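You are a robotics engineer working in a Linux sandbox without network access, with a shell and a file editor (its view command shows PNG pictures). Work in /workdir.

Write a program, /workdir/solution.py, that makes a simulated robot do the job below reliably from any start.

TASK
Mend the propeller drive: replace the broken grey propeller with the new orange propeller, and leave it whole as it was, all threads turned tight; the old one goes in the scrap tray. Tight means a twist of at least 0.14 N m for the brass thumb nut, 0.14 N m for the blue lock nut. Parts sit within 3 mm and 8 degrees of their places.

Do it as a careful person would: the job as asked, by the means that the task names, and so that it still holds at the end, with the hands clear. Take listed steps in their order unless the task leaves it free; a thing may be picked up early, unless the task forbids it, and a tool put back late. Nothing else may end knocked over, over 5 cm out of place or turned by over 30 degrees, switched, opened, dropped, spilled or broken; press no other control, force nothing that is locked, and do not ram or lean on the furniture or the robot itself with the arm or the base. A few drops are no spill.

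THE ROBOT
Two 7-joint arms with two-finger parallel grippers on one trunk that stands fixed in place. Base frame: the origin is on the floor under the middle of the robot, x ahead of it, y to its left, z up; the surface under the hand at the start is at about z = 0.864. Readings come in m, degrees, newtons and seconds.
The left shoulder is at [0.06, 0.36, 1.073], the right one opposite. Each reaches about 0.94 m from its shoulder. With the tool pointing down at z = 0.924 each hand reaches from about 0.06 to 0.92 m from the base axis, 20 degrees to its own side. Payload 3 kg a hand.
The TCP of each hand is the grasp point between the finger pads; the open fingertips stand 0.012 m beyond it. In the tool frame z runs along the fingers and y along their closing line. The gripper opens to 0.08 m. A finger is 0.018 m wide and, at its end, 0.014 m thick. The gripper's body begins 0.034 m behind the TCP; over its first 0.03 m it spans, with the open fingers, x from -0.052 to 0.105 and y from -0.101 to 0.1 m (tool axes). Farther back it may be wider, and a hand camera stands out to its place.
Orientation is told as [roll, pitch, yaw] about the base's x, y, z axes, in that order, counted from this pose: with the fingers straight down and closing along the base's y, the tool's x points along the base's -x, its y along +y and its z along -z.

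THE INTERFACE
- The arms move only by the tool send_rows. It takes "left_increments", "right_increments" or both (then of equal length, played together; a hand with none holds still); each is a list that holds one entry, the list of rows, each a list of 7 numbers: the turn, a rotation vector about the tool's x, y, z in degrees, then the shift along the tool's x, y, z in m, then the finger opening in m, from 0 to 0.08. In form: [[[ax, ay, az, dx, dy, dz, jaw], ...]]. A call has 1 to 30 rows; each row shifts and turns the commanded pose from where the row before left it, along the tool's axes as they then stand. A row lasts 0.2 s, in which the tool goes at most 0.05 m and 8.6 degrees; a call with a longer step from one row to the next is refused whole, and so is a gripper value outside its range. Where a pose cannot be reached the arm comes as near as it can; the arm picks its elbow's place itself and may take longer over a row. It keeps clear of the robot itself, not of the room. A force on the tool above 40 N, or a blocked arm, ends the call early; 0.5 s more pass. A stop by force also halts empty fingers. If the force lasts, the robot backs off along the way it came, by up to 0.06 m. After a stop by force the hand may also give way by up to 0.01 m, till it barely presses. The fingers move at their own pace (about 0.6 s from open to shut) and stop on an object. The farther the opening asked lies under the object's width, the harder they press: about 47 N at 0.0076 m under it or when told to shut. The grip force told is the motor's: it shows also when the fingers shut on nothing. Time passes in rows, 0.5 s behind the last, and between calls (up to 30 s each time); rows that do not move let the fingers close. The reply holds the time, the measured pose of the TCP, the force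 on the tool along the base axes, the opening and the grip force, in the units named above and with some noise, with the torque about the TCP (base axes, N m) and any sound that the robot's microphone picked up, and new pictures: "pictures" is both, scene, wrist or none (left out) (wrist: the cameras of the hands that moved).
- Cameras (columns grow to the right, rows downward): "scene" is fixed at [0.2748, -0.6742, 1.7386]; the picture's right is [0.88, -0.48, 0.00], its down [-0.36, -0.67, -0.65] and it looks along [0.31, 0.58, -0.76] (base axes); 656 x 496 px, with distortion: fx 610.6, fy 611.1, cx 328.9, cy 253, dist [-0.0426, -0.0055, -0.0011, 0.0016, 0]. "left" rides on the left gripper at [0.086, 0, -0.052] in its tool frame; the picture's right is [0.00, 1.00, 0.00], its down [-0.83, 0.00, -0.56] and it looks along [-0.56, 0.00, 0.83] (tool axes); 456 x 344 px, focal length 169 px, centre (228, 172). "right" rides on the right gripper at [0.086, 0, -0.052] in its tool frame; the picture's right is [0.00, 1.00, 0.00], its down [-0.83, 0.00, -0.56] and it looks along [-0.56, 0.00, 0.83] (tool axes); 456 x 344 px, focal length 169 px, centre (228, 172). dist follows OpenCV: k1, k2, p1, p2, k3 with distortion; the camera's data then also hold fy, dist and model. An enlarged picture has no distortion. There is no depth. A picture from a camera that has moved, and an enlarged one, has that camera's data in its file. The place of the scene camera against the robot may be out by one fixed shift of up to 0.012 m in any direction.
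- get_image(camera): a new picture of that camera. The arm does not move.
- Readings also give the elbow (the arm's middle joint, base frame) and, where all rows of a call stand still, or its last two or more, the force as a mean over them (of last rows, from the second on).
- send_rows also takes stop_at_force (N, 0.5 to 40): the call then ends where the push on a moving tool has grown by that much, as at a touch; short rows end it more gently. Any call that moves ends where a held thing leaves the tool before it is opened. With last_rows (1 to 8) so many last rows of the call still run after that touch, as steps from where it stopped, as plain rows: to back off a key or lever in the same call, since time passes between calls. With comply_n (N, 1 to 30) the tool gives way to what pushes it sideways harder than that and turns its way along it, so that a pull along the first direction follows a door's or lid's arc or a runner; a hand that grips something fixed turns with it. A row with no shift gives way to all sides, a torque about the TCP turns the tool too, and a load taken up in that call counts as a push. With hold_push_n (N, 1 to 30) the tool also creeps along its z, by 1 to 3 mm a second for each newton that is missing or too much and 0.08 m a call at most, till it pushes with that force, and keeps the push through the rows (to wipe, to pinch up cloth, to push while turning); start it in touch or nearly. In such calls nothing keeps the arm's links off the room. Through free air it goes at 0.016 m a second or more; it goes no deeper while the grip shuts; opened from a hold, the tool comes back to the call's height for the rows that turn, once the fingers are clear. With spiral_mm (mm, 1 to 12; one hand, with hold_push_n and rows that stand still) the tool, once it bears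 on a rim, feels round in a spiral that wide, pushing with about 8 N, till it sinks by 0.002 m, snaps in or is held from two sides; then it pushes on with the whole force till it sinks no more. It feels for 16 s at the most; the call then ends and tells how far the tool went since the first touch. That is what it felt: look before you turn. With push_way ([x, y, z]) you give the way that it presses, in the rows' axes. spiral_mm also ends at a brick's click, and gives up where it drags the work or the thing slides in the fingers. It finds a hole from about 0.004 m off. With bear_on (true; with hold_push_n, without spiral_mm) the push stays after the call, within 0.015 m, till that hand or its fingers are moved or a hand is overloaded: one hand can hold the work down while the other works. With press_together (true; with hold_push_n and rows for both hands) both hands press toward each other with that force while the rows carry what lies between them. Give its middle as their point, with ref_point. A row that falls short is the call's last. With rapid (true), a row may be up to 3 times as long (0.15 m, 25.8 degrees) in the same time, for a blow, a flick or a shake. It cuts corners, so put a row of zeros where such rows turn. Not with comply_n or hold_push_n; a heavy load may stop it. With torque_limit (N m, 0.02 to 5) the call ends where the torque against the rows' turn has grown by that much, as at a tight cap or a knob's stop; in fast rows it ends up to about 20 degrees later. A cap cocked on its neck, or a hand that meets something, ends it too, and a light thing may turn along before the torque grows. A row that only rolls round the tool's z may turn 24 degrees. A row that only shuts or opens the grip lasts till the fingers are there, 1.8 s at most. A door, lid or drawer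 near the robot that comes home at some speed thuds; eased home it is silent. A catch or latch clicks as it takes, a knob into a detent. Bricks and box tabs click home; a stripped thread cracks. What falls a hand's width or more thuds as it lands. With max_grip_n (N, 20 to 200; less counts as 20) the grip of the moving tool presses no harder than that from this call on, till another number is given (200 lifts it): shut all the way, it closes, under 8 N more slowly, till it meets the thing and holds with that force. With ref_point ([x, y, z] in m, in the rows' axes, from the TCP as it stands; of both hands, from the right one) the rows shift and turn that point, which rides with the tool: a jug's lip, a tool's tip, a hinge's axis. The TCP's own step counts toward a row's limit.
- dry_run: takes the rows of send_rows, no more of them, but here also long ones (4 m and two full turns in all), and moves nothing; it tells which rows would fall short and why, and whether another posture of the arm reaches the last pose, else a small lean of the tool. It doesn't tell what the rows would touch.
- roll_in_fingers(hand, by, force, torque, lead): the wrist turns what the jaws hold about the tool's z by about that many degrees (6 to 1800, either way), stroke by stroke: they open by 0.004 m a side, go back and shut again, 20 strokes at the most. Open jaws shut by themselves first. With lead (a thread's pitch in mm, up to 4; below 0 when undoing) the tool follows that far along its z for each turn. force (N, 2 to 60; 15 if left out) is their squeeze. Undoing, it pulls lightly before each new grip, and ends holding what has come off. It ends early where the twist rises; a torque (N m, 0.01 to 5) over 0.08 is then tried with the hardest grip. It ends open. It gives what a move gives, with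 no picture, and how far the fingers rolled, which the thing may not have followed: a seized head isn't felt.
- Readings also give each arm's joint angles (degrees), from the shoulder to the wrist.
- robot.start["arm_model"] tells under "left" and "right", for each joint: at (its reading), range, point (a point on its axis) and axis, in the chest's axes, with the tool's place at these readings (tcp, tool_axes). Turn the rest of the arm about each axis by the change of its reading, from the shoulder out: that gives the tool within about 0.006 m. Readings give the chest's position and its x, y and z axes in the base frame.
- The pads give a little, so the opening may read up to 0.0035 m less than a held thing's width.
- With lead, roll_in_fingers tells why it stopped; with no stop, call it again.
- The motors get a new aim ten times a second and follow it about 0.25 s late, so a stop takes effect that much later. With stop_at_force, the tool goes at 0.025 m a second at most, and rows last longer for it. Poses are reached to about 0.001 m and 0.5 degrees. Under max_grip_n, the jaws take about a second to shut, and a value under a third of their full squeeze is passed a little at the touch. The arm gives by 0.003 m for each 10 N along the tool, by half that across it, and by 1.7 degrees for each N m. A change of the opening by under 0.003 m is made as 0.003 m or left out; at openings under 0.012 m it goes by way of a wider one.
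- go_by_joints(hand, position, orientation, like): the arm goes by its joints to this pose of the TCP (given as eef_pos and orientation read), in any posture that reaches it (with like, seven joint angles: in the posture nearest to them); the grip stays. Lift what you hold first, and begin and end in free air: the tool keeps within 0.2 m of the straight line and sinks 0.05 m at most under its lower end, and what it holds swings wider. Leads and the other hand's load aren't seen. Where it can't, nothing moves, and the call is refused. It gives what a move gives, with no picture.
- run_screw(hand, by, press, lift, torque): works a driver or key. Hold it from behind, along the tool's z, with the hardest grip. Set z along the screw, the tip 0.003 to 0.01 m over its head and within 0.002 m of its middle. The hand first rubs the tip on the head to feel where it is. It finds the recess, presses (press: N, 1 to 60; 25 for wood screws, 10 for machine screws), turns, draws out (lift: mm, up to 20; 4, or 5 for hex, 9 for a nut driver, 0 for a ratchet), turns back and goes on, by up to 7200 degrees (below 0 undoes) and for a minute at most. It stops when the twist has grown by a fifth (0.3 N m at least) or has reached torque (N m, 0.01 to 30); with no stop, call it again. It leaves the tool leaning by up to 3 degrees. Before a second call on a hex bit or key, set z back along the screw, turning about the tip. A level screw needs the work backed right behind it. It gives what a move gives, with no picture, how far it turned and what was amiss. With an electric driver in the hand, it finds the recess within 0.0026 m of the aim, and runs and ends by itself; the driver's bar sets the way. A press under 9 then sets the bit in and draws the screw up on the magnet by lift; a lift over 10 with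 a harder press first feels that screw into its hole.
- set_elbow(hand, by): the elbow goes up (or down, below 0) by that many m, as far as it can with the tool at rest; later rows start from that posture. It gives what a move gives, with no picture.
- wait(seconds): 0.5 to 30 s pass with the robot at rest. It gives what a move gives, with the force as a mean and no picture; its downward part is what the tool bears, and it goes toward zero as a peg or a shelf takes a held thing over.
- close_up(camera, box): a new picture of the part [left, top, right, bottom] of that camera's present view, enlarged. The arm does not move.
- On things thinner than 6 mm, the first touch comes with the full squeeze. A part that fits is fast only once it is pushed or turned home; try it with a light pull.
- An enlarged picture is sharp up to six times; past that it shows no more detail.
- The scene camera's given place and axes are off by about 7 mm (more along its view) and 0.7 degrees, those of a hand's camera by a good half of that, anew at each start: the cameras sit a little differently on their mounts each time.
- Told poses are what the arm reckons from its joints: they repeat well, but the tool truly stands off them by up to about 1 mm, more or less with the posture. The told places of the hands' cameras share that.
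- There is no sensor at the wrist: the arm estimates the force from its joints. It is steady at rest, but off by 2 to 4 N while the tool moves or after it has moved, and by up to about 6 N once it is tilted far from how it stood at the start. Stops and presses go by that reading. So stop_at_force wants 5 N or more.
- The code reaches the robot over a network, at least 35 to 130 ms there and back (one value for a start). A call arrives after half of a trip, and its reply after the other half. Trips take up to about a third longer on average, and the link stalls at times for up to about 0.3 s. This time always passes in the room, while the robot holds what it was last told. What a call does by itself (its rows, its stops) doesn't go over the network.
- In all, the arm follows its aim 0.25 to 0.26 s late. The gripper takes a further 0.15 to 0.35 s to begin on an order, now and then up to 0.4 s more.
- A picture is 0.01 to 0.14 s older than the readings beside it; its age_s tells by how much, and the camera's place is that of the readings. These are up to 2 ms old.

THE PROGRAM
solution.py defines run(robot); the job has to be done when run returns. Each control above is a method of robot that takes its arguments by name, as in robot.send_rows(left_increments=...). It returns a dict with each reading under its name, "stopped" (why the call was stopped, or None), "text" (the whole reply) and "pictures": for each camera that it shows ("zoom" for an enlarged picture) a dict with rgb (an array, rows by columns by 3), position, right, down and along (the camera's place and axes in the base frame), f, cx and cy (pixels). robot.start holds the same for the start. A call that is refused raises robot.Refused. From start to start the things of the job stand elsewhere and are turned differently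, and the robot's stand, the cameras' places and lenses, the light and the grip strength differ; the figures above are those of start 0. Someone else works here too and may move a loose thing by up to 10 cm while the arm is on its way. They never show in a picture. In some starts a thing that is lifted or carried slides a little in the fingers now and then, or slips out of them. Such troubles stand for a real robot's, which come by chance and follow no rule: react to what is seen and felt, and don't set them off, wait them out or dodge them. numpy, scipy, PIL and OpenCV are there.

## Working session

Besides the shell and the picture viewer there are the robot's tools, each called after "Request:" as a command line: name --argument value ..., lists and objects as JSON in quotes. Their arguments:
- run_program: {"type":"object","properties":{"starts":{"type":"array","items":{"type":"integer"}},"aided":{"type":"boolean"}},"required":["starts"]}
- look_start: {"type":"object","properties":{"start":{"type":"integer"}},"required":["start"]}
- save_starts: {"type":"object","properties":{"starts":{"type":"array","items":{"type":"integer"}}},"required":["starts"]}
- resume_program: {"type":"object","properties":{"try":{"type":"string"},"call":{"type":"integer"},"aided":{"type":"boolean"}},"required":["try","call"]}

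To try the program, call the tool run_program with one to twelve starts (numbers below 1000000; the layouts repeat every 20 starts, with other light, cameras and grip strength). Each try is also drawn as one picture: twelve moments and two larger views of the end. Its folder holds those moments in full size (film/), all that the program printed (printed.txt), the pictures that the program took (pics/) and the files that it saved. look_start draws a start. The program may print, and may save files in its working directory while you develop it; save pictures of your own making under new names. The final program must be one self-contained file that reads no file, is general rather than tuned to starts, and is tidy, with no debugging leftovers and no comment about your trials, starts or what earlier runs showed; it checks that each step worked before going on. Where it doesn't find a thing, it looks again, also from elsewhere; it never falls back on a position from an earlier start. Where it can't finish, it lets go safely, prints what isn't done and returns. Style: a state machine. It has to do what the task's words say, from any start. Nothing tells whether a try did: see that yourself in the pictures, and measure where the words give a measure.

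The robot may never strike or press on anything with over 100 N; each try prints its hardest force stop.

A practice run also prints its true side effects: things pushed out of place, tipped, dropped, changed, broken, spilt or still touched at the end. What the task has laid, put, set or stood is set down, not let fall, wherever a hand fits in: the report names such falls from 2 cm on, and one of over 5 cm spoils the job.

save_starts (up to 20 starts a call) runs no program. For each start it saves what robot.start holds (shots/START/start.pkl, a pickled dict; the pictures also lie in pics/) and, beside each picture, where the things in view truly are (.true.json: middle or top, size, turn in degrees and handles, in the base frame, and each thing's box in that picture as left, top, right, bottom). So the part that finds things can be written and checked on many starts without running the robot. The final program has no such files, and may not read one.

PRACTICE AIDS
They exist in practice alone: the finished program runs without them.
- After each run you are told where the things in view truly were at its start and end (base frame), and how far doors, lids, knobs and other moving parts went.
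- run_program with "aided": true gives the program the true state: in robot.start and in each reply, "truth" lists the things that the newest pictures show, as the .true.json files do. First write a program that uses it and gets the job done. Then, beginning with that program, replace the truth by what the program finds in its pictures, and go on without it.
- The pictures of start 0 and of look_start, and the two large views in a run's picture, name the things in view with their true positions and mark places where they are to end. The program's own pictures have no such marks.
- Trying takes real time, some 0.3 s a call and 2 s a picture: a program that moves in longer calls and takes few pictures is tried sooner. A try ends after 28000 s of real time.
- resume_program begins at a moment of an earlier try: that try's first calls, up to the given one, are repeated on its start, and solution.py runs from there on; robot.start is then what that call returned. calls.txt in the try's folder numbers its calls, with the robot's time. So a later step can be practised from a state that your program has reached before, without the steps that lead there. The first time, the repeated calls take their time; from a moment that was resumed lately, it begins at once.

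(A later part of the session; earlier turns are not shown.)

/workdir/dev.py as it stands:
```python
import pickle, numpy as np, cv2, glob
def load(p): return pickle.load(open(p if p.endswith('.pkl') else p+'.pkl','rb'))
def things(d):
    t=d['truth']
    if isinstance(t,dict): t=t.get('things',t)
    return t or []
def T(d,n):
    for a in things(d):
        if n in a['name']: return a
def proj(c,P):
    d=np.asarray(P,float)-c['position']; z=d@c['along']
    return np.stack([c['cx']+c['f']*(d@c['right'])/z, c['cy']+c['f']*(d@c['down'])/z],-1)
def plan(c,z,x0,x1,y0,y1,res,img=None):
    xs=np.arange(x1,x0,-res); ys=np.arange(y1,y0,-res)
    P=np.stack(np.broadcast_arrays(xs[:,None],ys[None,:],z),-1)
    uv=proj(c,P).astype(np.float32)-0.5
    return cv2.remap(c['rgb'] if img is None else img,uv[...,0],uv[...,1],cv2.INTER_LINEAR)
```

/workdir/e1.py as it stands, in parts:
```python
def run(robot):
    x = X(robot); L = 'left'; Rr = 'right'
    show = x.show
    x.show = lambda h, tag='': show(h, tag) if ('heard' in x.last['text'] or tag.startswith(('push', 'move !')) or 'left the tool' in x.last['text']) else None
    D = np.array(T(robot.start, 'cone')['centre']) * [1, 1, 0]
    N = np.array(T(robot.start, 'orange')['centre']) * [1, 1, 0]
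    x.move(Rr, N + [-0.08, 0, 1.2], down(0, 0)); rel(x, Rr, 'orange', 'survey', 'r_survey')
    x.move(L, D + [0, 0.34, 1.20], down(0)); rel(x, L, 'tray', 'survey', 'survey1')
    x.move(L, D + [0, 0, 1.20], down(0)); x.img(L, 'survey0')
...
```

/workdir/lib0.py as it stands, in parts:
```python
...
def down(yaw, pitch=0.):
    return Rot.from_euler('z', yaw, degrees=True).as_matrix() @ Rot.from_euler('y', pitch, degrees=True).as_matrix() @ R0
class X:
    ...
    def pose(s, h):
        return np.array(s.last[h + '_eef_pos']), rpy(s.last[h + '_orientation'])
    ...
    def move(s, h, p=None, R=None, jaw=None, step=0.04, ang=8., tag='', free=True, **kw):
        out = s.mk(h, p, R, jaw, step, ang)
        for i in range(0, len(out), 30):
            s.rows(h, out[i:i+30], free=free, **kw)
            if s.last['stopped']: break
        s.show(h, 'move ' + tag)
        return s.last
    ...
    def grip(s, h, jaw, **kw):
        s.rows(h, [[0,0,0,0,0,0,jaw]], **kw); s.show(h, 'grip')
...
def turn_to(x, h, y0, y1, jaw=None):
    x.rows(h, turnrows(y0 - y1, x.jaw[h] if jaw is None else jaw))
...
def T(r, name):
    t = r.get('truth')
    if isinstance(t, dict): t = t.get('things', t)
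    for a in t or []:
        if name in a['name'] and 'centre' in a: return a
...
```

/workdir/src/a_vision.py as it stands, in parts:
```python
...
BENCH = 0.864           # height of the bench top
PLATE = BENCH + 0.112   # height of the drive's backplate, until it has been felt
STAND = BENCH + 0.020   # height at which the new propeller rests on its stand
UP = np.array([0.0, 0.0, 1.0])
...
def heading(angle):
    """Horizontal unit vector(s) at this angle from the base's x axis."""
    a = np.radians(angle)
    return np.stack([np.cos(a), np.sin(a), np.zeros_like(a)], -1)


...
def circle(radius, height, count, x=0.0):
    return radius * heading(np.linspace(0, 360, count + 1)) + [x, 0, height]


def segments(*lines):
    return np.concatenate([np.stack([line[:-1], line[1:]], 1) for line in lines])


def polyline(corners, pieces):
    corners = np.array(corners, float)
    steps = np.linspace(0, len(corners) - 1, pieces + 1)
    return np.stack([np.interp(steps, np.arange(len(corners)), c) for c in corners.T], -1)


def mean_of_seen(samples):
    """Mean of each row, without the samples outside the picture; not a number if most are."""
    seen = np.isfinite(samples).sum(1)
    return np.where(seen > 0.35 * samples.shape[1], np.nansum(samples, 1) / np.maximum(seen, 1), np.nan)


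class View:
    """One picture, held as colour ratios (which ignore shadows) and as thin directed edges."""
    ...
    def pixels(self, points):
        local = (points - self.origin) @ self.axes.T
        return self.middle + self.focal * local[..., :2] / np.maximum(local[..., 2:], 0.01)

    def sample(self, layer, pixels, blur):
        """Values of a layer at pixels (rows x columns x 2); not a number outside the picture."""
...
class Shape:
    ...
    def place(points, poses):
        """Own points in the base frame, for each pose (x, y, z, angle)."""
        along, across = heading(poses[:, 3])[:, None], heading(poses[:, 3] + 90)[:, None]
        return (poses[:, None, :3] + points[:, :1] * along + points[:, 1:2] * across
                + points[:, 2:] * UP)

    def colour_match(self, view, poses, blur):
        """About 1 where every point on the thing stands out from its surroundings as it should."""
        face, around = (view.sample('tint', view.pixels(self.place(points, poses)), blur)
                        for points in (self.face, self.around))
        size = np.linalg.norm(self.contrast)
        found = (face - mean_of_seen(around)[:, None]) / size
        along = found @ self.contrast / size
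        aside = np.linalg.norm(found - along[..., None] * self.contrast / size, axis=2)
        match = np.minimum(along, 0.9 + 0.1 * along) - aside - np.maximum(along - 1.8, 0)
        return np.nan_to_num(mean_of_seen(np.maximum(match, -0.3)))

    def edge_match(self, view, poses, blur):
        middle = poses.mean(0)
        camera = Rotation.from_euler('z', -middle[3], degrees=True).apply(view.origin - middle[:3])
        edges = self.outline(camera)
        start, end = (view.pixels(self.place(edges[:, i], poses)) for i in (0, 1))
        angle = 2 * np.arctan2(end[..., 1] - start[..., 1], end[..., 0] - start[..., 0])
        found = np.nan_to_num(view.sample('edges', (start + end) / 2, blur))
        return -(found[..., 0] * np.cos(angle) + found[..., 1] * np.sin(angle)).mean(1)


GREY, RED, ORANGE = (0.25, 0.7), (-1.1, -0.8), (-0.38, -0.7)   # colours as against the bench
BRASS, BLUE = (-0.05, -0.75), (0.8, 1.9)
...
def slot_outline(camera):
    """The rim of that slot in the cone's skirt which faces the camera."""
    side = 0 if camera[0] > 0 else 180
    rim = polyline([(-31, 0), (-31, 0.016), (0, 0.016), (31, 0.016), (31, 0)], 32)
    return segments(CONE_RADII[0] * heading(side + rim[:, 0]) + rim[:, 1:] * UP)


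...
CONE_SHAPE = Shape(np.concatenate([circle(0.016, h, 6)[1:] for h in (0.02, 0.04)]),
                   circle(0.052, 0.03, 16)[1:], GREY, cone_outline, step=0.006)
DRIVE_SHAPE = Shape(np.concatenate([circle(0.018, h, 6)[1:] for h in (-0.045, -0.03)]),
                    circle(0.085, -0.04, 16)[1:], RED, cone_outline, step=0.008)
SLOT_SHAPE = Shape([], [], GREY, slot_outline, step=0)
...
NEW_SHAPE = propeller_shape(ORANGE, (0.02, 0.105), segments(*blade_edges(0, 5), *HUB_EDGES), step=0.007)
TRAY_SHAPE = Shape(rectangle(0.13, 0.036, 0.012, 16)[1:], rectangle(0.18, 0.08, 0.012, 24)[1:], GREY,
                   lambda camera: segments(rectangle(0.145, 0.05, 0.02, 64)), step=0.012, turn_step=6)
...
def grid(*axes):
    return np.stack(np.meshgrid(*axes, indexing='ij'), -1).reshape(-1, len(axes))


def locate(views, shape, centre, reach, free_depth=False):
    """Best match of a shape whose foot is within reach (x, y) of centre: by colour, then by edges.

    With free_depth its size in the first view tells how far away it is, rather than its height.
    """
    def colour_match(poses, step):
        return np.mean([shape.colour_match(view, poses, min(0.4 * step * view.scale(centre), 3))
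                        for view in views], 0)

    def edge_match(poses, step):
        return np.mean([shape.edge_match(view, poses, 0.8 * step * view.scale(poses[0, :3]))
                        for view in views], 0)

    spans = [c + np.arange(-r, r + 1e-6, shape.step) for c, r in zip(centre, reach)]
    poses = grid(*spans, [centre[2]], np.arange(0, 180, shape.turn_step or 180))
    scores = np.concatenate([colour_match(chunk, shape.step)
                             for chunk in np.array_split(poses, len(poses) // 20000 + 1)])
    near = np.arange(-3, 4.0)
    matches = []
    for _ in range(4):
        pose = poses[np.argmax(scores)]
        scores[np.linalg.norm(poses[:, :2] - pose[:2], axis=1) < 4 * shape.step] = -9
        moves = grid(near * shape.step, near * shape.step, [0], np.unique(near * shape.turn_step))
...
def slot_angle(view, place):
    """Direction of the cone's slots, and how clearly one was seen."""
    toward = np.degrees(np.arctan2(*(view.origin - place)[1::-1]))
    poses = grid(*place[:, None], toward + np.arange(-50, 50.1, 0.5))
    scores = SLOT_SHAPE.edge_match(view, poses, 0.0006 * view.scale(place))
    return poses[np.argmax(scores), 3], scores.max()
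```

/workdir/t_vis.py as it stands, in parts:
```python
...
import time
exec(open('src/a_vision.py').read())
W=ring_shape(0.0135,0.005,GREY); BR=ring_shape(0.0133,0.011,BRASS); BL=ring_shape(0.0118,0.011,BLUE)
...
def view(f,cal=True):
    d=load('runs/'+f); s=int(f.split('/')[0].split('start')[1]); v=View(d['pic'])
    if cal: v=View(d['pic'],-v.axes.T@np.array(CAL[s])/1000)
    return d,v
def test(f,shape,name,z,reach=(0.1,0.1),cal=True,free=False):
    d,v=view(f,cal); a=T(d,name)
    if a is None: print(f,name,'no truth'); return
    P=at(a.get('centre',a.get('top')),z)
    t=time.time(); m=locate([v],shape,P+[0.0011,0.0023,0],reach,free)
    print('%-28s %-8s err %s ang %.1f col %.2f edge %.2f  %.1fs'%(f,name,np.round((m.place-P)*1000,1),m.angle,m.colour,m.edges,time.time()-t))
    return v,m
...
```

```bash
cd /workdir && cat > t2.py <<'E'
from t_vis import *
import itertools
V=[]
for s in (1,2,5,19):
    v,m=test('014_start%d/cone_parkedz'%s,CONE_SHAPE,'cone',BENCH,free=True); V.append((v,m))
best=[]
for a0,a1,h in itertools.product(np.arange(24,33,1.),np.arange(24,33,1.),(0.013,0.014,0.015,0.016,0.017)):
    rim=polyline([(-a0,0),(-a1,h),(0,h),(a1,h),(a0,0)],32); e=segments(0.029*heading(rim[:,0])+rim[:,1:]*UP)
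    SLOT_SHAPE.outline=lambda c:e
    r=[slot_angle(v,m.place) for v,m in V]; best.append((np.mean([x[1] for x in r]),a0,a1,h,np.round([x[0] for x in r],1)))
for b in sorted(best,key=lambda b:-b[0])[:5]: print(b)
for s in range(20):
    st=pickle.load(open(f'shots/{s}/start.pkl','rb')); dy=-0.05 if s in (5,12,17) else 0
    vs=[View(st['pictures'][c]) for c in ('left','right')]
    o=''
    for sh,P,vv in ((DRIVE_SHAPE,(0.675,0.02+dy,PLATE),vs),(NEW_SHAPE,(0.63,-0.28+dy,STAND),vs[1:]),(TRAY_SHAPE,(0.645,0.36+dy,BENCH),vs[:1])):
        m=locate(vv,sh,np.array([0.7,0,P[2]]),(0.25,0.65)); o+=' | %s %.0f c%.2f e%.2f'%(np.round((m.place-P)[:2]*1000),m.angle,m.colour,m.edges)
    print(s,o)
E
python3 t2.py
```

```text
014_start1/cone_parkedz      cone     err [ 0.1 -0.9  0.3] ang 0.0 col 0.83 edge 0.99  0.2s
014_start2/cone_parkedz      cone     err [-0.6 -0.  -0.2] ang 0.0 col 0.78 edge 0.96  0.2s
014_start5/cone_parkedz      cone     err [0.1 0.3 0.8] ang 0.0 col 0.74 edge 1.05  0.1s
014_start19/cone_parkedz     cone     err [ 0.5 -0.4  0.3] ang 0.0 col 0.77 edge 0.96  0.2s
(np.float64(0.7218961758627722), np.float64(29.0), np.float64(27.0), 0.017, array([89.1, 89.6, 90. , 90.3]))
(np.float64(0.7191030254729205), np.float64(29.0), np.float64(26.0), 0.017, array([89.6, 89.6, 90. , 90.3]))
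(np.float64(0.7175512657027987), np.float64(28.0), np.float64(27.0), 0.017, array([89.1, 89.6, 90. , 90.3]))
(np.float64(0.6935483933181037), np.float64(28.0), np.float64(28.0), 0.017, array([89.1, 89.6, 90. , 90.3]))
(np.float64(0.6895557023304456), np.float64(28.0), np.float64(26.0), 0.017, array([89.6, 89.6, 90. , 90.3]))
0  | [-4. -0.] 0 c0.42 e0.45 | [-5. -2.] 90 c0.90 e0.53 | [-1.  4.] 89 c1.01 e0.75
1  | [-10.  -1.] 0 c0.43 e0.16 | [-129.  554.] 83 c0.67 e0.23 | [2. 7.] 92 c1.01 e0.56
2  | [-1.  3.] 0 c0.36 e0.51 | [-125.  503.] 83 c0.67 e0.24 | [ 4. -4.] 89 c1.01 e0.68
3  | [-25.  -4.] 0 c0.73 e0.05 | [-2. -4.] 90 c0.87 e0.47 | [-1. -6.] 90 c1.01 e0.61
4  | [-30. -25.] 0 c0.57 e0.09 | [-0.  0.] 90 c0.94 e0.57 | [ 1. -4.] 90 c1.00 e0.53
5  | [-10.  -4.] 0 c0.33 e0.29 | [-9. -3.] 90 c0.70 e0.39 | [ 3. -4.] 89 c1.01 e0.62
6  | [-10.  -4.] 0 c0.50 e0.19 | [-179.  681.] 76 c0.80 e0.16 | [ -4. -17.] 89 c0.98 e0.41
7  | [-3. -2.] 0 c0.46 e0.53 | [-127.  584.] 78 c0.87 e0.13 | [-3.  1.] 89 c1.00 e0.64
8  | [ 5. -1.] 0 c0.30 e0.39 | [-179.  677.] 82 c0.91 e0.13 | [ 3. -7.] 89 c1.00 e0.63
9  | [-2. -7.] 0 c0.45 e0.22 | [3. 9.] 90 c0.67 e0.30 | [-2.  3.] 90 c1.01 e0.62
10  | [0. 6.] 0 c0.33 e0.40 | [-142.  498.] 79 c0.71 e0.30 | [ 1. -3.] 90 c1.01 e0.59
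11  | [-47.  27.] 0 c0.47 e0.14 | [-1.  5.] 90 c0.92 e0.60 | [-8. -3.] 90 c1.01 e0.71
12  | [-10.  -9.] 0 c0.49 e0.27 | [-144.  494.] 79 c0.70 e0.19 | [-4. -5.] 90 c1.01 e0.65
13  | [-31. -11.] 0 c0.61 e0.06 | [-3. -1.] 90 c0.90 e0.47 | [-6.  1.] 89 c1.00 e0.57
14  | [-0.  0.] 0 c0.38 e0.53 | [-135.  553.] 81 c0.76 e0.21 | [ 3. -3.] 89 c1.01 e0.65
15  | [-2. -1.] 0 c0.50 e0.33 | [ 1. -2.] 90 c0.68 e0.53 | [2. 6.] 88 c1.01 e0.55
16  | [2. 0.] 0 c0.22 e0.57 | [-121.  558.] 77 c0.81 e0.21 | [-1.  9.] 89 c1.01 e0.63
17  | [-0.  0.] 0 c0.35 e0.44 | [-138.  544.] 80 c0.75 e0.23 | [5. 1.] 89 c1.01 e0.65
18  | [-29.  43.] 0 c0.40 e0.12 | [10. -1.] 90 c0.80 e0.42 | [2. 4.] 89 c1.01 e0.55
19  | [-17.   1.] 0 c0.63 e0.06 | [-6. -2.] 90 c0.90 e0.56 | [-0.  1.] 89 c1.00 e0.73
```

```bash
cd /workdir && python3 - <<'E'
s=open('src/a_vision.py').read()
a=s.index("    def colour_match"); b=s.index("    def edge_match")
s=s[:a]+'''    def colour_match(self, view, poses, blur):
        """About 1 where the points on the thing have its colour and those around it have not."""
        face, around = (view.sample('tint', view.pixels(self.place(points, poses)), blur)
                        for points in (self.face, self.around))
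        wood = np.clip(mean_of_seen(around), *WOOD)[:, None]
        size = np.linalg.norm(self.contrast)

        def share(tints):
            found = (tints - wood) / size
            along = found @ self.contrast / size
            aside = np.linalg.norm(found - along[..., None] * self.contrast / size, axis=2)
            match = np.minimum(along, 0.9 + 0.1 * along) - aside - np.maximum(along - 1.8, 0)
            return mean_of_seen(np.maximum(match, 0))

        return np.nan_to_num(share(face) - share(around))

'''+s[b:]
s=s.replace("GREY, RED, ORANGE =","WOOD = (-0.45, -1.25), (-0.25, -0.75)   # the bench's range of log(green / red), log(blue / red)\nGREY, RED, ORANGE =")
s=s.replace("polyline([(-31, 0), (-31, 0.016), (0, 0.016), (31, 0.016), (31, 0)], 32)","polyline([(-28.5, 0), (-27, 0.017), (27, 0.017), (28.5, 0)], 36)")
s=s.replace("(0.25, 0.7), (-1.1, -0.8), (-0.38, -0.7)","(0.25, 0.7), (-0.9, -0.5), (-0.35, -0.6)")
s=s.replace("def locate(views, shape, centre, reach, free_depth=False):","def locate(views, shape, centre, reach, angle=None, free_depth=False):")
s=s.replace("    poses = grid(*spans, [centre[2]], np.arange(0, 180, shape.turn_step or 180))","    angles = np.arange(0, 180, shape.turn_step or 180) if angle is None else [angle]\n    poses = grid(*spans, [centre[2]], angles)")
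open('src/a_vision.py','w').write(s)
s=open('t_vis.py').read().replace("reach,free)","reach,free_depth=free)"); open('t_vis.py','w').write(s)
E
cat > t2.py <<'E'
from t_vis import *
ims=[]
for s in range(20):
    st=pickle.load(open(f'shots/{s}/start.pkl','rb')); dy=-0.05 if s in (5,12,17) else 0
    vs=[View(st['pictures'][c]) for c in ('left','right')]
    o=''
    for sh,P,vv in ((DRIVE_SHAPE,(0.675,0.02+dy,PLATE),vs),(NEW_SHAPE,(0.63,-0.28+dy,STAND),vs[1:]),(TRAY_SHAPE,(0.645,0.36+dy,BENCH),vs[:1])):
        m=locate(vv,sh,np.array([0.7,0,P[2]]),(0.25,0.65)); o+=' | %s %.0f c%.2f e%.2f'%(np.round((m.place-P)[:2]*1000),m.angle,m.colour,m.edges)
    print(s,o)
    if s<6:
      for v,c in zip(vs,('left','right')):
        P=np.array((0.675,0.02+dy,PLATE)); u=v.pixels(P).astype(int); im=cv2.resize(np.pad(st['pictures'][c]['rgb'],((50,50),(50,50),(0,0)))[u[1]:u[1]+100,u[0]:u[0]+100],None,fx=4,fy=4)
        for pts,col in ((DRIVE_SHAPE.face,(0,255,0)),(DRIVE_SHAPE.around,(0,0,255))):
            for q in (v.pixels(pts+P)-u+50.5)*4: cv2.circle(im,tuple(q.astype(int)),2,col,-1)
        ims.append(im)
cv2.imwrite('tmp/m1.png',np.vstack([np.hstack(ims[i:i+4]) for i in (0,4,8)])[:,:,::-1])
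E
python3 t2.py
```

```text
0  | [-3.  0.] 0 c0.45 e0.46 | [-5. -2.] 90 c0.90 e0.53 | [-1.  4.] 89 c0.97 e0.75
1  | [-1.  1.] 0 c0.35 e0.65 | [-2. -1.] 90 c0.46 e0.40 | [2. 7.] 92 c0.97 e0.56
2  | [-1.  1.] 0 c0.42 e0.55 | [-4. -1.] 90 c0.62 e0.44 | [ 4. -4.] 90 c0.98 e0.68
3  | [-7. 11.] 0 c0.46 e0.14 | [-2. -4.] 90 c0.92 e0.47 | [-1. -6.] 90 c0.97 e0.61
4  | [-2.  1.] 0 c0.35 e0.44 | [-0.  0.] 90 c0.92 e0.57 | [ 1. -4.] 90 c0.92 e0.53
5  | [-10.  -4.] 0 c0.41 e0.29 | [-9. -3.] 90 c0.78 e0.39 | [ 3. -4.] 89 c0.96 e0.62
6  | [-2. -8.] 0 c0.38 e0.43 | [-179.  681.] 77 c0.65 e0.15 | [ -4. -17.] 89 c0.94 e0.41
7  | [-3. -3.] 0 c0.51 e0.53 | [1. 2.] 90 c0.63 e0.44 | [-3.  1.] 89 c0.95 e0.64
8  | [ 5. -1.] 0 c0.37 e0.40 | [-141.  546.] 79 c0.51 e0.26 | [ 3. -7.] 89 c0.97 e0.63
9  | [ 2. -7.] 0 c0.42 e0.35 | [ 4. -4.] 90 c0.71 e0.49 | [-2.  3.] 90 c0.97 e0.62
10  | [1. 5.] 0 c0.38 e0.40 | [-142.  515.] 81 c0.59 e0.28 | [ 1. -3.] 90 c0.97 e0.59
11  | [-1. -4.] 0 c0.32 e0.49 | [-1.  5.] 90 c0.88 e0.60 | [-8. -3.] 90 c0.95 e0.71
12  | [-6. -6.] 0 c0.43 e0.37 | [-3.  5.] 91 c0.53 e0.39 | [-4. -5.] 90 c0.96 e0.65
13  | [-3.  4.] 0 c0.34 e0.52 | [-3. -1.] 90 c0.93 e0.47 | [-6.  1.] 89 c0.97 e0.57
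14  | [-0. -0.] 0 c0.46 e0.53 | [2. 3.] 90 c0.74 e0.41 | [ 3. -3.] 89 c0.97 e0.65
15  | [ 3. -0.] 0 c0.46 e0.48 | [ 1. -2.] 90 c0.73 e0.53 | [2. 6.] 88 c0.97 e0.55
16  | [ 2. -0.] 0 c0.36 e0.57 | [-3. -4.] 90 c0.82 e0.44 | [-1.  9.] 89 c0.97 e0.63
17  | [1. 1.] 0 c0.40 e0.44 | [-2. -1.] 90 c0.78 e0.46 | [5. 1.] 89 c0.98 e0.65
18  | [ 9. -0.] 0 c0.26 e0.34 | [10. -1.] 90 c0.86 e0.42 | [2. 4.] 89 c0.97 e0.55
19  | [-5.  3.] 0 c0.44 e0.41 | [-6. -2.] 90 c0.90 e0.56 | [-0.  1.] 89 c0.97 e0.73
```

View /workdir/tmp/m1.png

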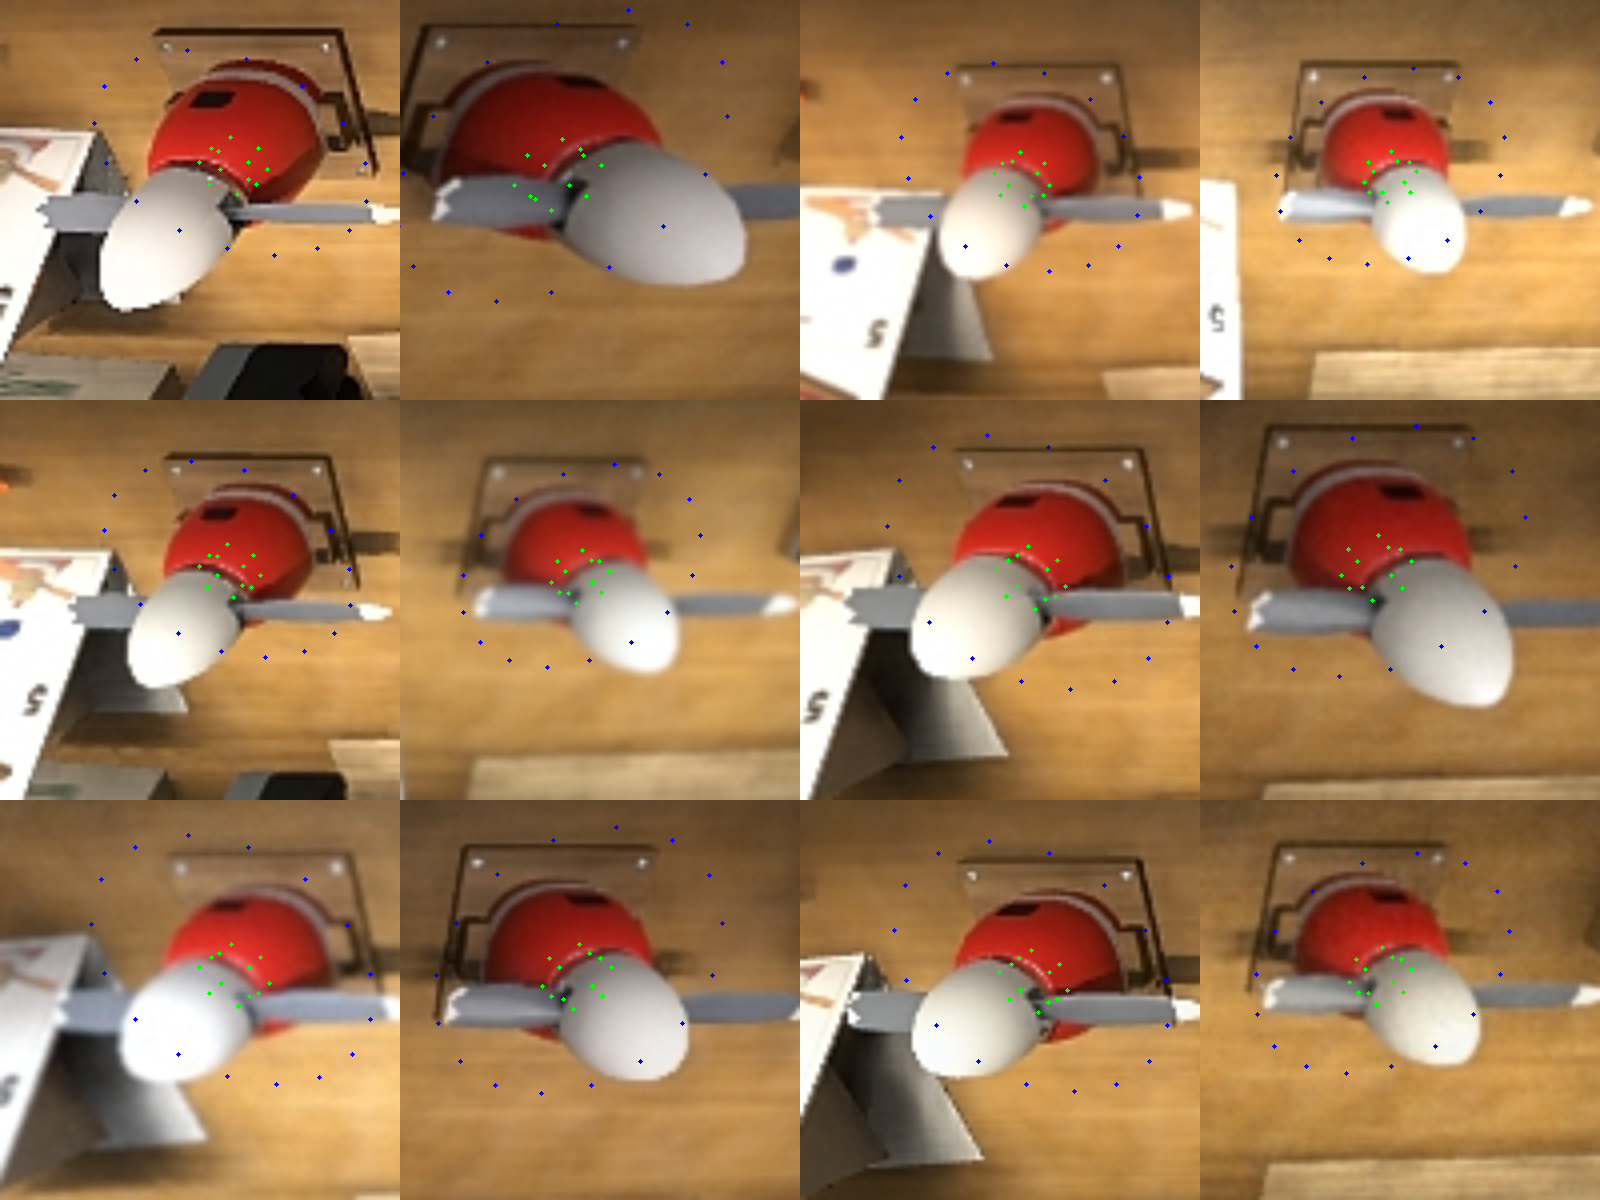

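```bash
cd /workdir && python3 - <<'E'
s=open('src/a_vision.py').read()
s=s.replace("np.concatenate([circle(0.018, h, 6)[1:] for h in (-0.045, -0.03)]),","np.concatenate([circle(0.04, h, 12)[4:9] for h in (-0.04, -0.025)]),")
open('src/a_vision.py','w').write(s)
E
python3 t2.py | cut -c1-40
python3 - <<'E'
s=open('/workdir/e1.py').read() if False else ''
E
cd /workdir && cat > e2.py <<'E'
def run(robot):
    x = X(robot); Rr = 'right'
    x.show = lambda h, tag='': None
    N = np.array(T(robot.start, 'orange')['centre']) * [1, 1, 0]
    x.move(Rr, N + [-0.05, 0, 1.2], down(0)); turn_to(x, Rr, 0, 90)
    x.move(Rr, N + [0, 0, 1.0], down(90), jaw=0.044)
    for tilt, dy, z in ((8, 0, 0.899), (5, 0, 0.900), (3, 22.5, 0.900), (3, -22.5, 0.900), (0, 22.5, 0.900), (0, -22.5, 0.900)):
        R = Rot.from_euler('y', -tilt, degrees=True).as_matrix() @ down(90 + dy)
        x.move(Rr, N + [0, 0, 0.935], R, step=0.02)
        x.move(Rr, N + [0, 0, z], R, step=0.003, stop_at_force=5, free=False)
        a = T(robot.get_image(camera=Rr), 'leaflet')
        print('variant', tilt, dy, 'z', x.pose(Rr)[0][2], x.last['stopped'], x.last['right_contact_force'], a and a['centre'])
        if x.last['stopped']: continue
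        x.grip(Rr, 0)
        x.move(Rr, N + [0, 0, 0.93], R, step=0.005); rel(x, Rr, 'orange', 'lifted')
        x.move(Rr, N + [0, 0, 0.96], down(90 + dy), step=0.01); rel(x, Rr, 'orange', 'straight')
        x.move(Rr, N + [0, 0, 0.93], R, step=0.01)
        x.move(Rr, N + [0, 0, z - 0.001], R, step=0.003, stop_at_force=5, free=False); x.grip(Rr, 0.044)
        x.move(Rr, N + [0, 0, 0.94], R, step=0.02); a = rel(x, Rr, 'orange', 'back')
        N = np.array(a['centre']) * [1, 1, 0]
    x.move(Rr, N + [-0.05, 0, 1.1], down(90))
E
python3 - <<'E'
e1=open('/workdir/e1.py').read(); i=e1.index('def run(robot)')
open('/workdir/solution.py','w').write(open('/workdir/lib0.py').read()+e1[:i]+open('/workdir/e2.py').read())
E
grep -c "def rel" solution.py
```

```text
0  | [-3.  0.] 0 c0.62 e0.46 | [-5. -2.]
1  | [-0.  1.] 0 c0.65 e0.65 | [-2. -1.]
2  | [-1.  1.] 0 c0.68 e0.54 | [-4. -1.]
3  | [-1. -0.] 0 c0.64 e0.39 | [-2. -4.]
4  | [1. 2.] 0 c0.68 e0.54 | [-0.  0.] 9
5  | [-1. -1.] 0 c0.61 e0.36 | [-9. -3.]
6  | [-2. -8.] 0 c0.56 e0.43 | [-179.  6
7  | [-3. -2.] 0 c0.66 e0.54 | [1. 2.] 9
8  | [ 5. -2.] 0 c0.57 e0.39 | [-141.  5
9  | [ 4. -2.] 0 c0.64 e0.56 | [ 4. -4.]
10  | [1. 6.] 0 c0.62 e0.41 | [-142.  51
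11  | [-1. -4.] 0 c0.72 e0.50 | [-1.  5.
12  | [-4. -5.] 0 c0.65 e0.40 | [-3.  5.
13  | [-3.  4.] 0 c0.69 e0.51 | [-3. -1.
14  | [ 1. -0.] 0 c0.75 e0.53 | [2. 3.] 
15  | [ 4. -1.] 0 c0.62 e0.49 | [ 1. -2.
16  | [ 2. -0.] 0 c0.65 e0.58 | [-3. -4.
17  | [1. 0.] 0 c0.63 e0.44 | [-2. -1.] 
18  | [ 9. -0.] 0 c0.56 e0.34 | [10. -1.
19  | [-5.  3.] 0 c0.62 e0.42 | [-6. -2.
1
```

Request:
run_program --starts '[19,15]' --aided true

```text
start 19: the program ran to its end; ended at 79 s after 62 calls; force stops 0; side effects: none; picture: runs/015_start19/film.png
truly, at the start (base frame, m): new orange propeller middle [0.63, -0.28, 0.89], turned -90.0 degrees; spinner cone middle [0.675, 0.02, 1.013], turned -90.0 degrees; broken grey propeller middle [0.675, 0.038, 0.982], turned -90.0 degrees; scrap tray top [0.645, 0.36, 0.868], turned -90.0 degrees; propeller leaflet middle [0.774, -0.323, 0.997], turned -93.0 degrees; scrap tray middle [0.645, 0.36, 0.875], turned -90.0 degrees
truly, at the end (base frame, m): new orange propeller middle [0.63, -0.28, 0.89], turned -89.0 degrees; spinner cone middle [0.675, 0.02, 1.013], turned -90.0 degrees; broken grey propeller middle [0.675, 0.038, 0.982], turned -90.0 degrees; scrap tray top [0.645, 0.36, 0.868], turned -90.0 degrees; propeller leaflet middle [0.776, -0.324, 0.997], turned -94.0 degrees; scrap tray middle [0.645, 0.36, 0.875], turned -90.0 degrees; upper right workbench drawer middle [0.732, -0.119, 0.72], slid to 0.0 (shut 0.0, open 0.3)
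truly, parts that move: upper right workbench drawer slides from 0 (shut) to 300 (open) mm: 0 at the start, 0 to 0 on the way, 0 at the end; lower right workbench drawer slides from 0 (shut) to 300 (open) mm: 0 at the start, 0 to 0 on the way, 0 at the end
variant 8 0 z 0.8982 None [-0.7, 1.6, -0.1] [0.774, -0.323, 0.997]
   REL lifted orange ([1.4, 0.0, -7.8], [0.632, -0.28, 0.922], -90.0, 3) w 0.0288 g 39.8 
   REL straight orange ([-0.2, -0.4, -8.3], [0.63, -0.28, 0.952], -90.0, 5) w 0.0288 g 39.8 
   REL back orange ([0.3, 0.4, -50.5], [0.631, -0.28, 0.89], -90.0, 0) w 0.0437 g 0.2 
variant 5 0 z 0.9004 None [-0.5, -1.0, 0.7] [0.774, -0.323, 0.997]
   REL lifted orange ([0.6, 0.1, -9.4], [0.632, -0.28, 0.921], -90.0, 2) w 0.0285 g 40.3 
   REL straight orange ([0.1, -0.2, -9.5], [0.631, -0.28, 0.951], -90.0, 3) w 0.0285 g 39.4 
   REL back orange ([-0.1, 0.3, -50.6], [0.631, -0.28, 0.89], -89.0, 0) w 0.0437 g 0.1 
variant 3 22.5 z 0.8998 None [-0.4, 1.5, -0.3] [0.774, -0.323, 0.997]
   REL lifted orange ([-0.3, 0.6, -9.6], [0.631, -0.279, 0.921], -89.0, 1) w 0.0288 g 39.8 
   REL straight orange ([0.2, 0.2, -9.9], [0.631, -0.279, 0.95], -89.0, 2) w 0.0288 g 39.8 
   REL back orange ([-2.6, -1.0, -50.4], [0.63, -0.28, 0.89], -89.0, 0) w 0.0437 g 0.1 
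variant 3 -22.5 z 0.9007 None [-1.7, 1.3, 1.7] [0.774, -0.323, 0.997]
   REL lifted orange ([0.2, 0.3, -11.1], [0.63, -0.28, 0.92], -89.0, 0) w 0.0288 g 39.8 
   REL straight orange ([-0.1, 0.6, -10.2], [0.63, -0.28, 0.95], -89.0, 3) w 0.0288 g 39.5 
   REL back orange ([-0.4, 0.7, -50.0], [0.63, -0.28, 0.89], -89.0, 0) w 0.0437 g 0.1 
variant 0 22.5 z 0.9016 stopped in row 12 (right hand): the force on the tool changed by as much as was asked; the commanded pose now lies on the row's line, as far along as the tool got [-0.6, 1.2, -1.5] [0.775, -0.323, 0.997]
variant 0 -22.5 z 0.9076 stopped in row 12 (right hand): the force on the tool changed by as much as was asked; the commanded pose now lies on the row's line, as far along as the tool got [0.1, 1.6, 0.2] [0.776, -0.324, 0.997]

start 15: the program ran to its end; ended at 103 s after 82 calls; force stops 0; side effects: none; picture: runs/015_start15/film.png
truly, at the start (base frame, m): new orange propeller middle [0.63, -0.28, 0.89], turned -90.0 degrees; spinner cone middle [0.675, 0.02, 1.013], turned -90.0 degrees; broken grey propeller middle [0.675, 0.038, 0.982], turned -90.0 degrees; scrap tray top [0.645, 0.36, 0.868], turned -90.0 degrees; propeller leaflet middle [0.777, -0.329, 0.997], turned -93.0 degrees
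truly, at the end (base frame, m): new orange propeller middle [0.629, -0.28, 0.89], turned -91.0 degrees; spinner cone middle [0.675, 0.02, 1.013], turned -90.0 degrees; broken grey propeller middle [0.675, 0.038, 0.982], turned -90.0 degrees; scrap tray top [0.645, 0.36, 0.868], turned -90.0 degrees; propeller leaflet middle [0.778, -0.329, 0.997], turned -93.0 degrees; upper right workbench drawer middle [0.732, -0.119, 0.72], slid to 0.0 (shut 0.0, open 0.3)
truly, parts that move: upper right workbench drawer slides from 0 (shut) to 300 (open) mm: 0 at the start, 0 to 0 on the way, 0 at the end; lower right workbench drawer slides from 0 (shut) to 300 (open) mm: 0 at the start, 0 to 0 on the way, 0 at the end
variant 8 0 z 0.8985 None [0.5, -0.6, 2.2] [0.777, -0.329, 0.997]
   REL lifted orange ([1.0, 0.1, -7.6], [0.631, -0.28, 0.922], -90.0, 2) w 0.029 g 36.5 
   REL straight orange ([0.1, 0.1, -8.1], [0.63, -0.28, 0.951], -90.0, 7) w 0.029 g 36.8 
   REL back orange ([-1.9, -0.4, -49.5], [0.629, -0.28, 0.89], -90.0, 0) w 0.0442 g 0.0 
variant 5 0 z 0.8996 None [1.6, 1.2, 2.0] [0.777, -0.329, 0.997]
   REL lifted orange ([0.3, 0.6, -9.6], [0.629, -0.28, 0.92], -90.0, 1) w 0.0288 g 37.0 
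   REL straight orange ([-0.6, 0.9, -8.9], [0.628, -0.279, 0.951], -90.0, 4) w 0.0288 g 36.8 
   REL back orange ([0.9, -0.5, -49.8], [0.63, -0.28, 0.89], -90.0, 0) w 0.0437 g 0.0 
variant 3 22.5 z 0.9007 None [0.7, 1.5, 2.0] [0.777, -0.329, 0.997]
   REL lifted orange ([-0.5, 0.5, -10.6], [0.63, -0.279, 0.92], -90.0, 0) w 0.0288 g 36.6 
   REL straight orange ([-0.4, 0.8, -10.4], [0.63, -0.279, 0.95], -90.0, 3) w 0.0288 g 36.8 
   REL back orange ([0.8, -0.7, -50.1], [0.631, -0.28, 0.89], -90.0, 0) w 0.0437 g 0.1 
variant 3 -22.5 z 0.9007 None [1.3, -0.4, 1.9] [0.777, -0.329, 0.997]
   REL lifted orange ([0.4, -0.9, -10.4], [0.632, -0.281, 0.92], -91.0, 1) w 0.0288 g 37.4 
   REL straight orange ([-0.4, -0.7, -9.8], [0.631, -0.281, 0.951], -91.0, 2) w 0.0288 g 37.1 
   REL back orange ([-2.2, 0.3, -50.3], [0.629, -0.28, 0.89], -91.0, 0) w 0.0437 g 0.0 
variant 0 22.5 z 0.8997 None [0.8, -0.1, 2.0] [0.777, -0.329, 0.997]
   REL lifted orange ([0.3, -0.8, -10.1], [0.629, -0.281, 0.92], -91.0, 1) w 0.0288 g 37.3 
   REL straight orange ([-0.5, -0.7, -10.0], [0.628, -0.281, 0.951], -91.0, 1) w 0.0288 g 36.2 
   REL back orange ([0.8, 0.3, -49.8], [0.629, -0.28, 0.89], -91.0, 0) w 0.0437 g 0.0 
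variant 0 -22.5 z 0.9009 None [-0.4, 0.0, 4.0] [0.778, -0.329, 0.997]
   REL lifted orange ([0.7, 0.9, -11.5], [0.63, -0.279, 0.919], -91.0, 0) w 0.0286 g 36.9 
   REL straight orange ([-0.1, 0.1, -11.4], [0.629, -0.28, 0.949], -91.0, 0) w 0.0286 g 37.0 
   REL back orange ([-0.1, 0.2, -49.8], [0.629, -0.28, 0.89], -91.0, 0) w 0.0437 g 0.0
```

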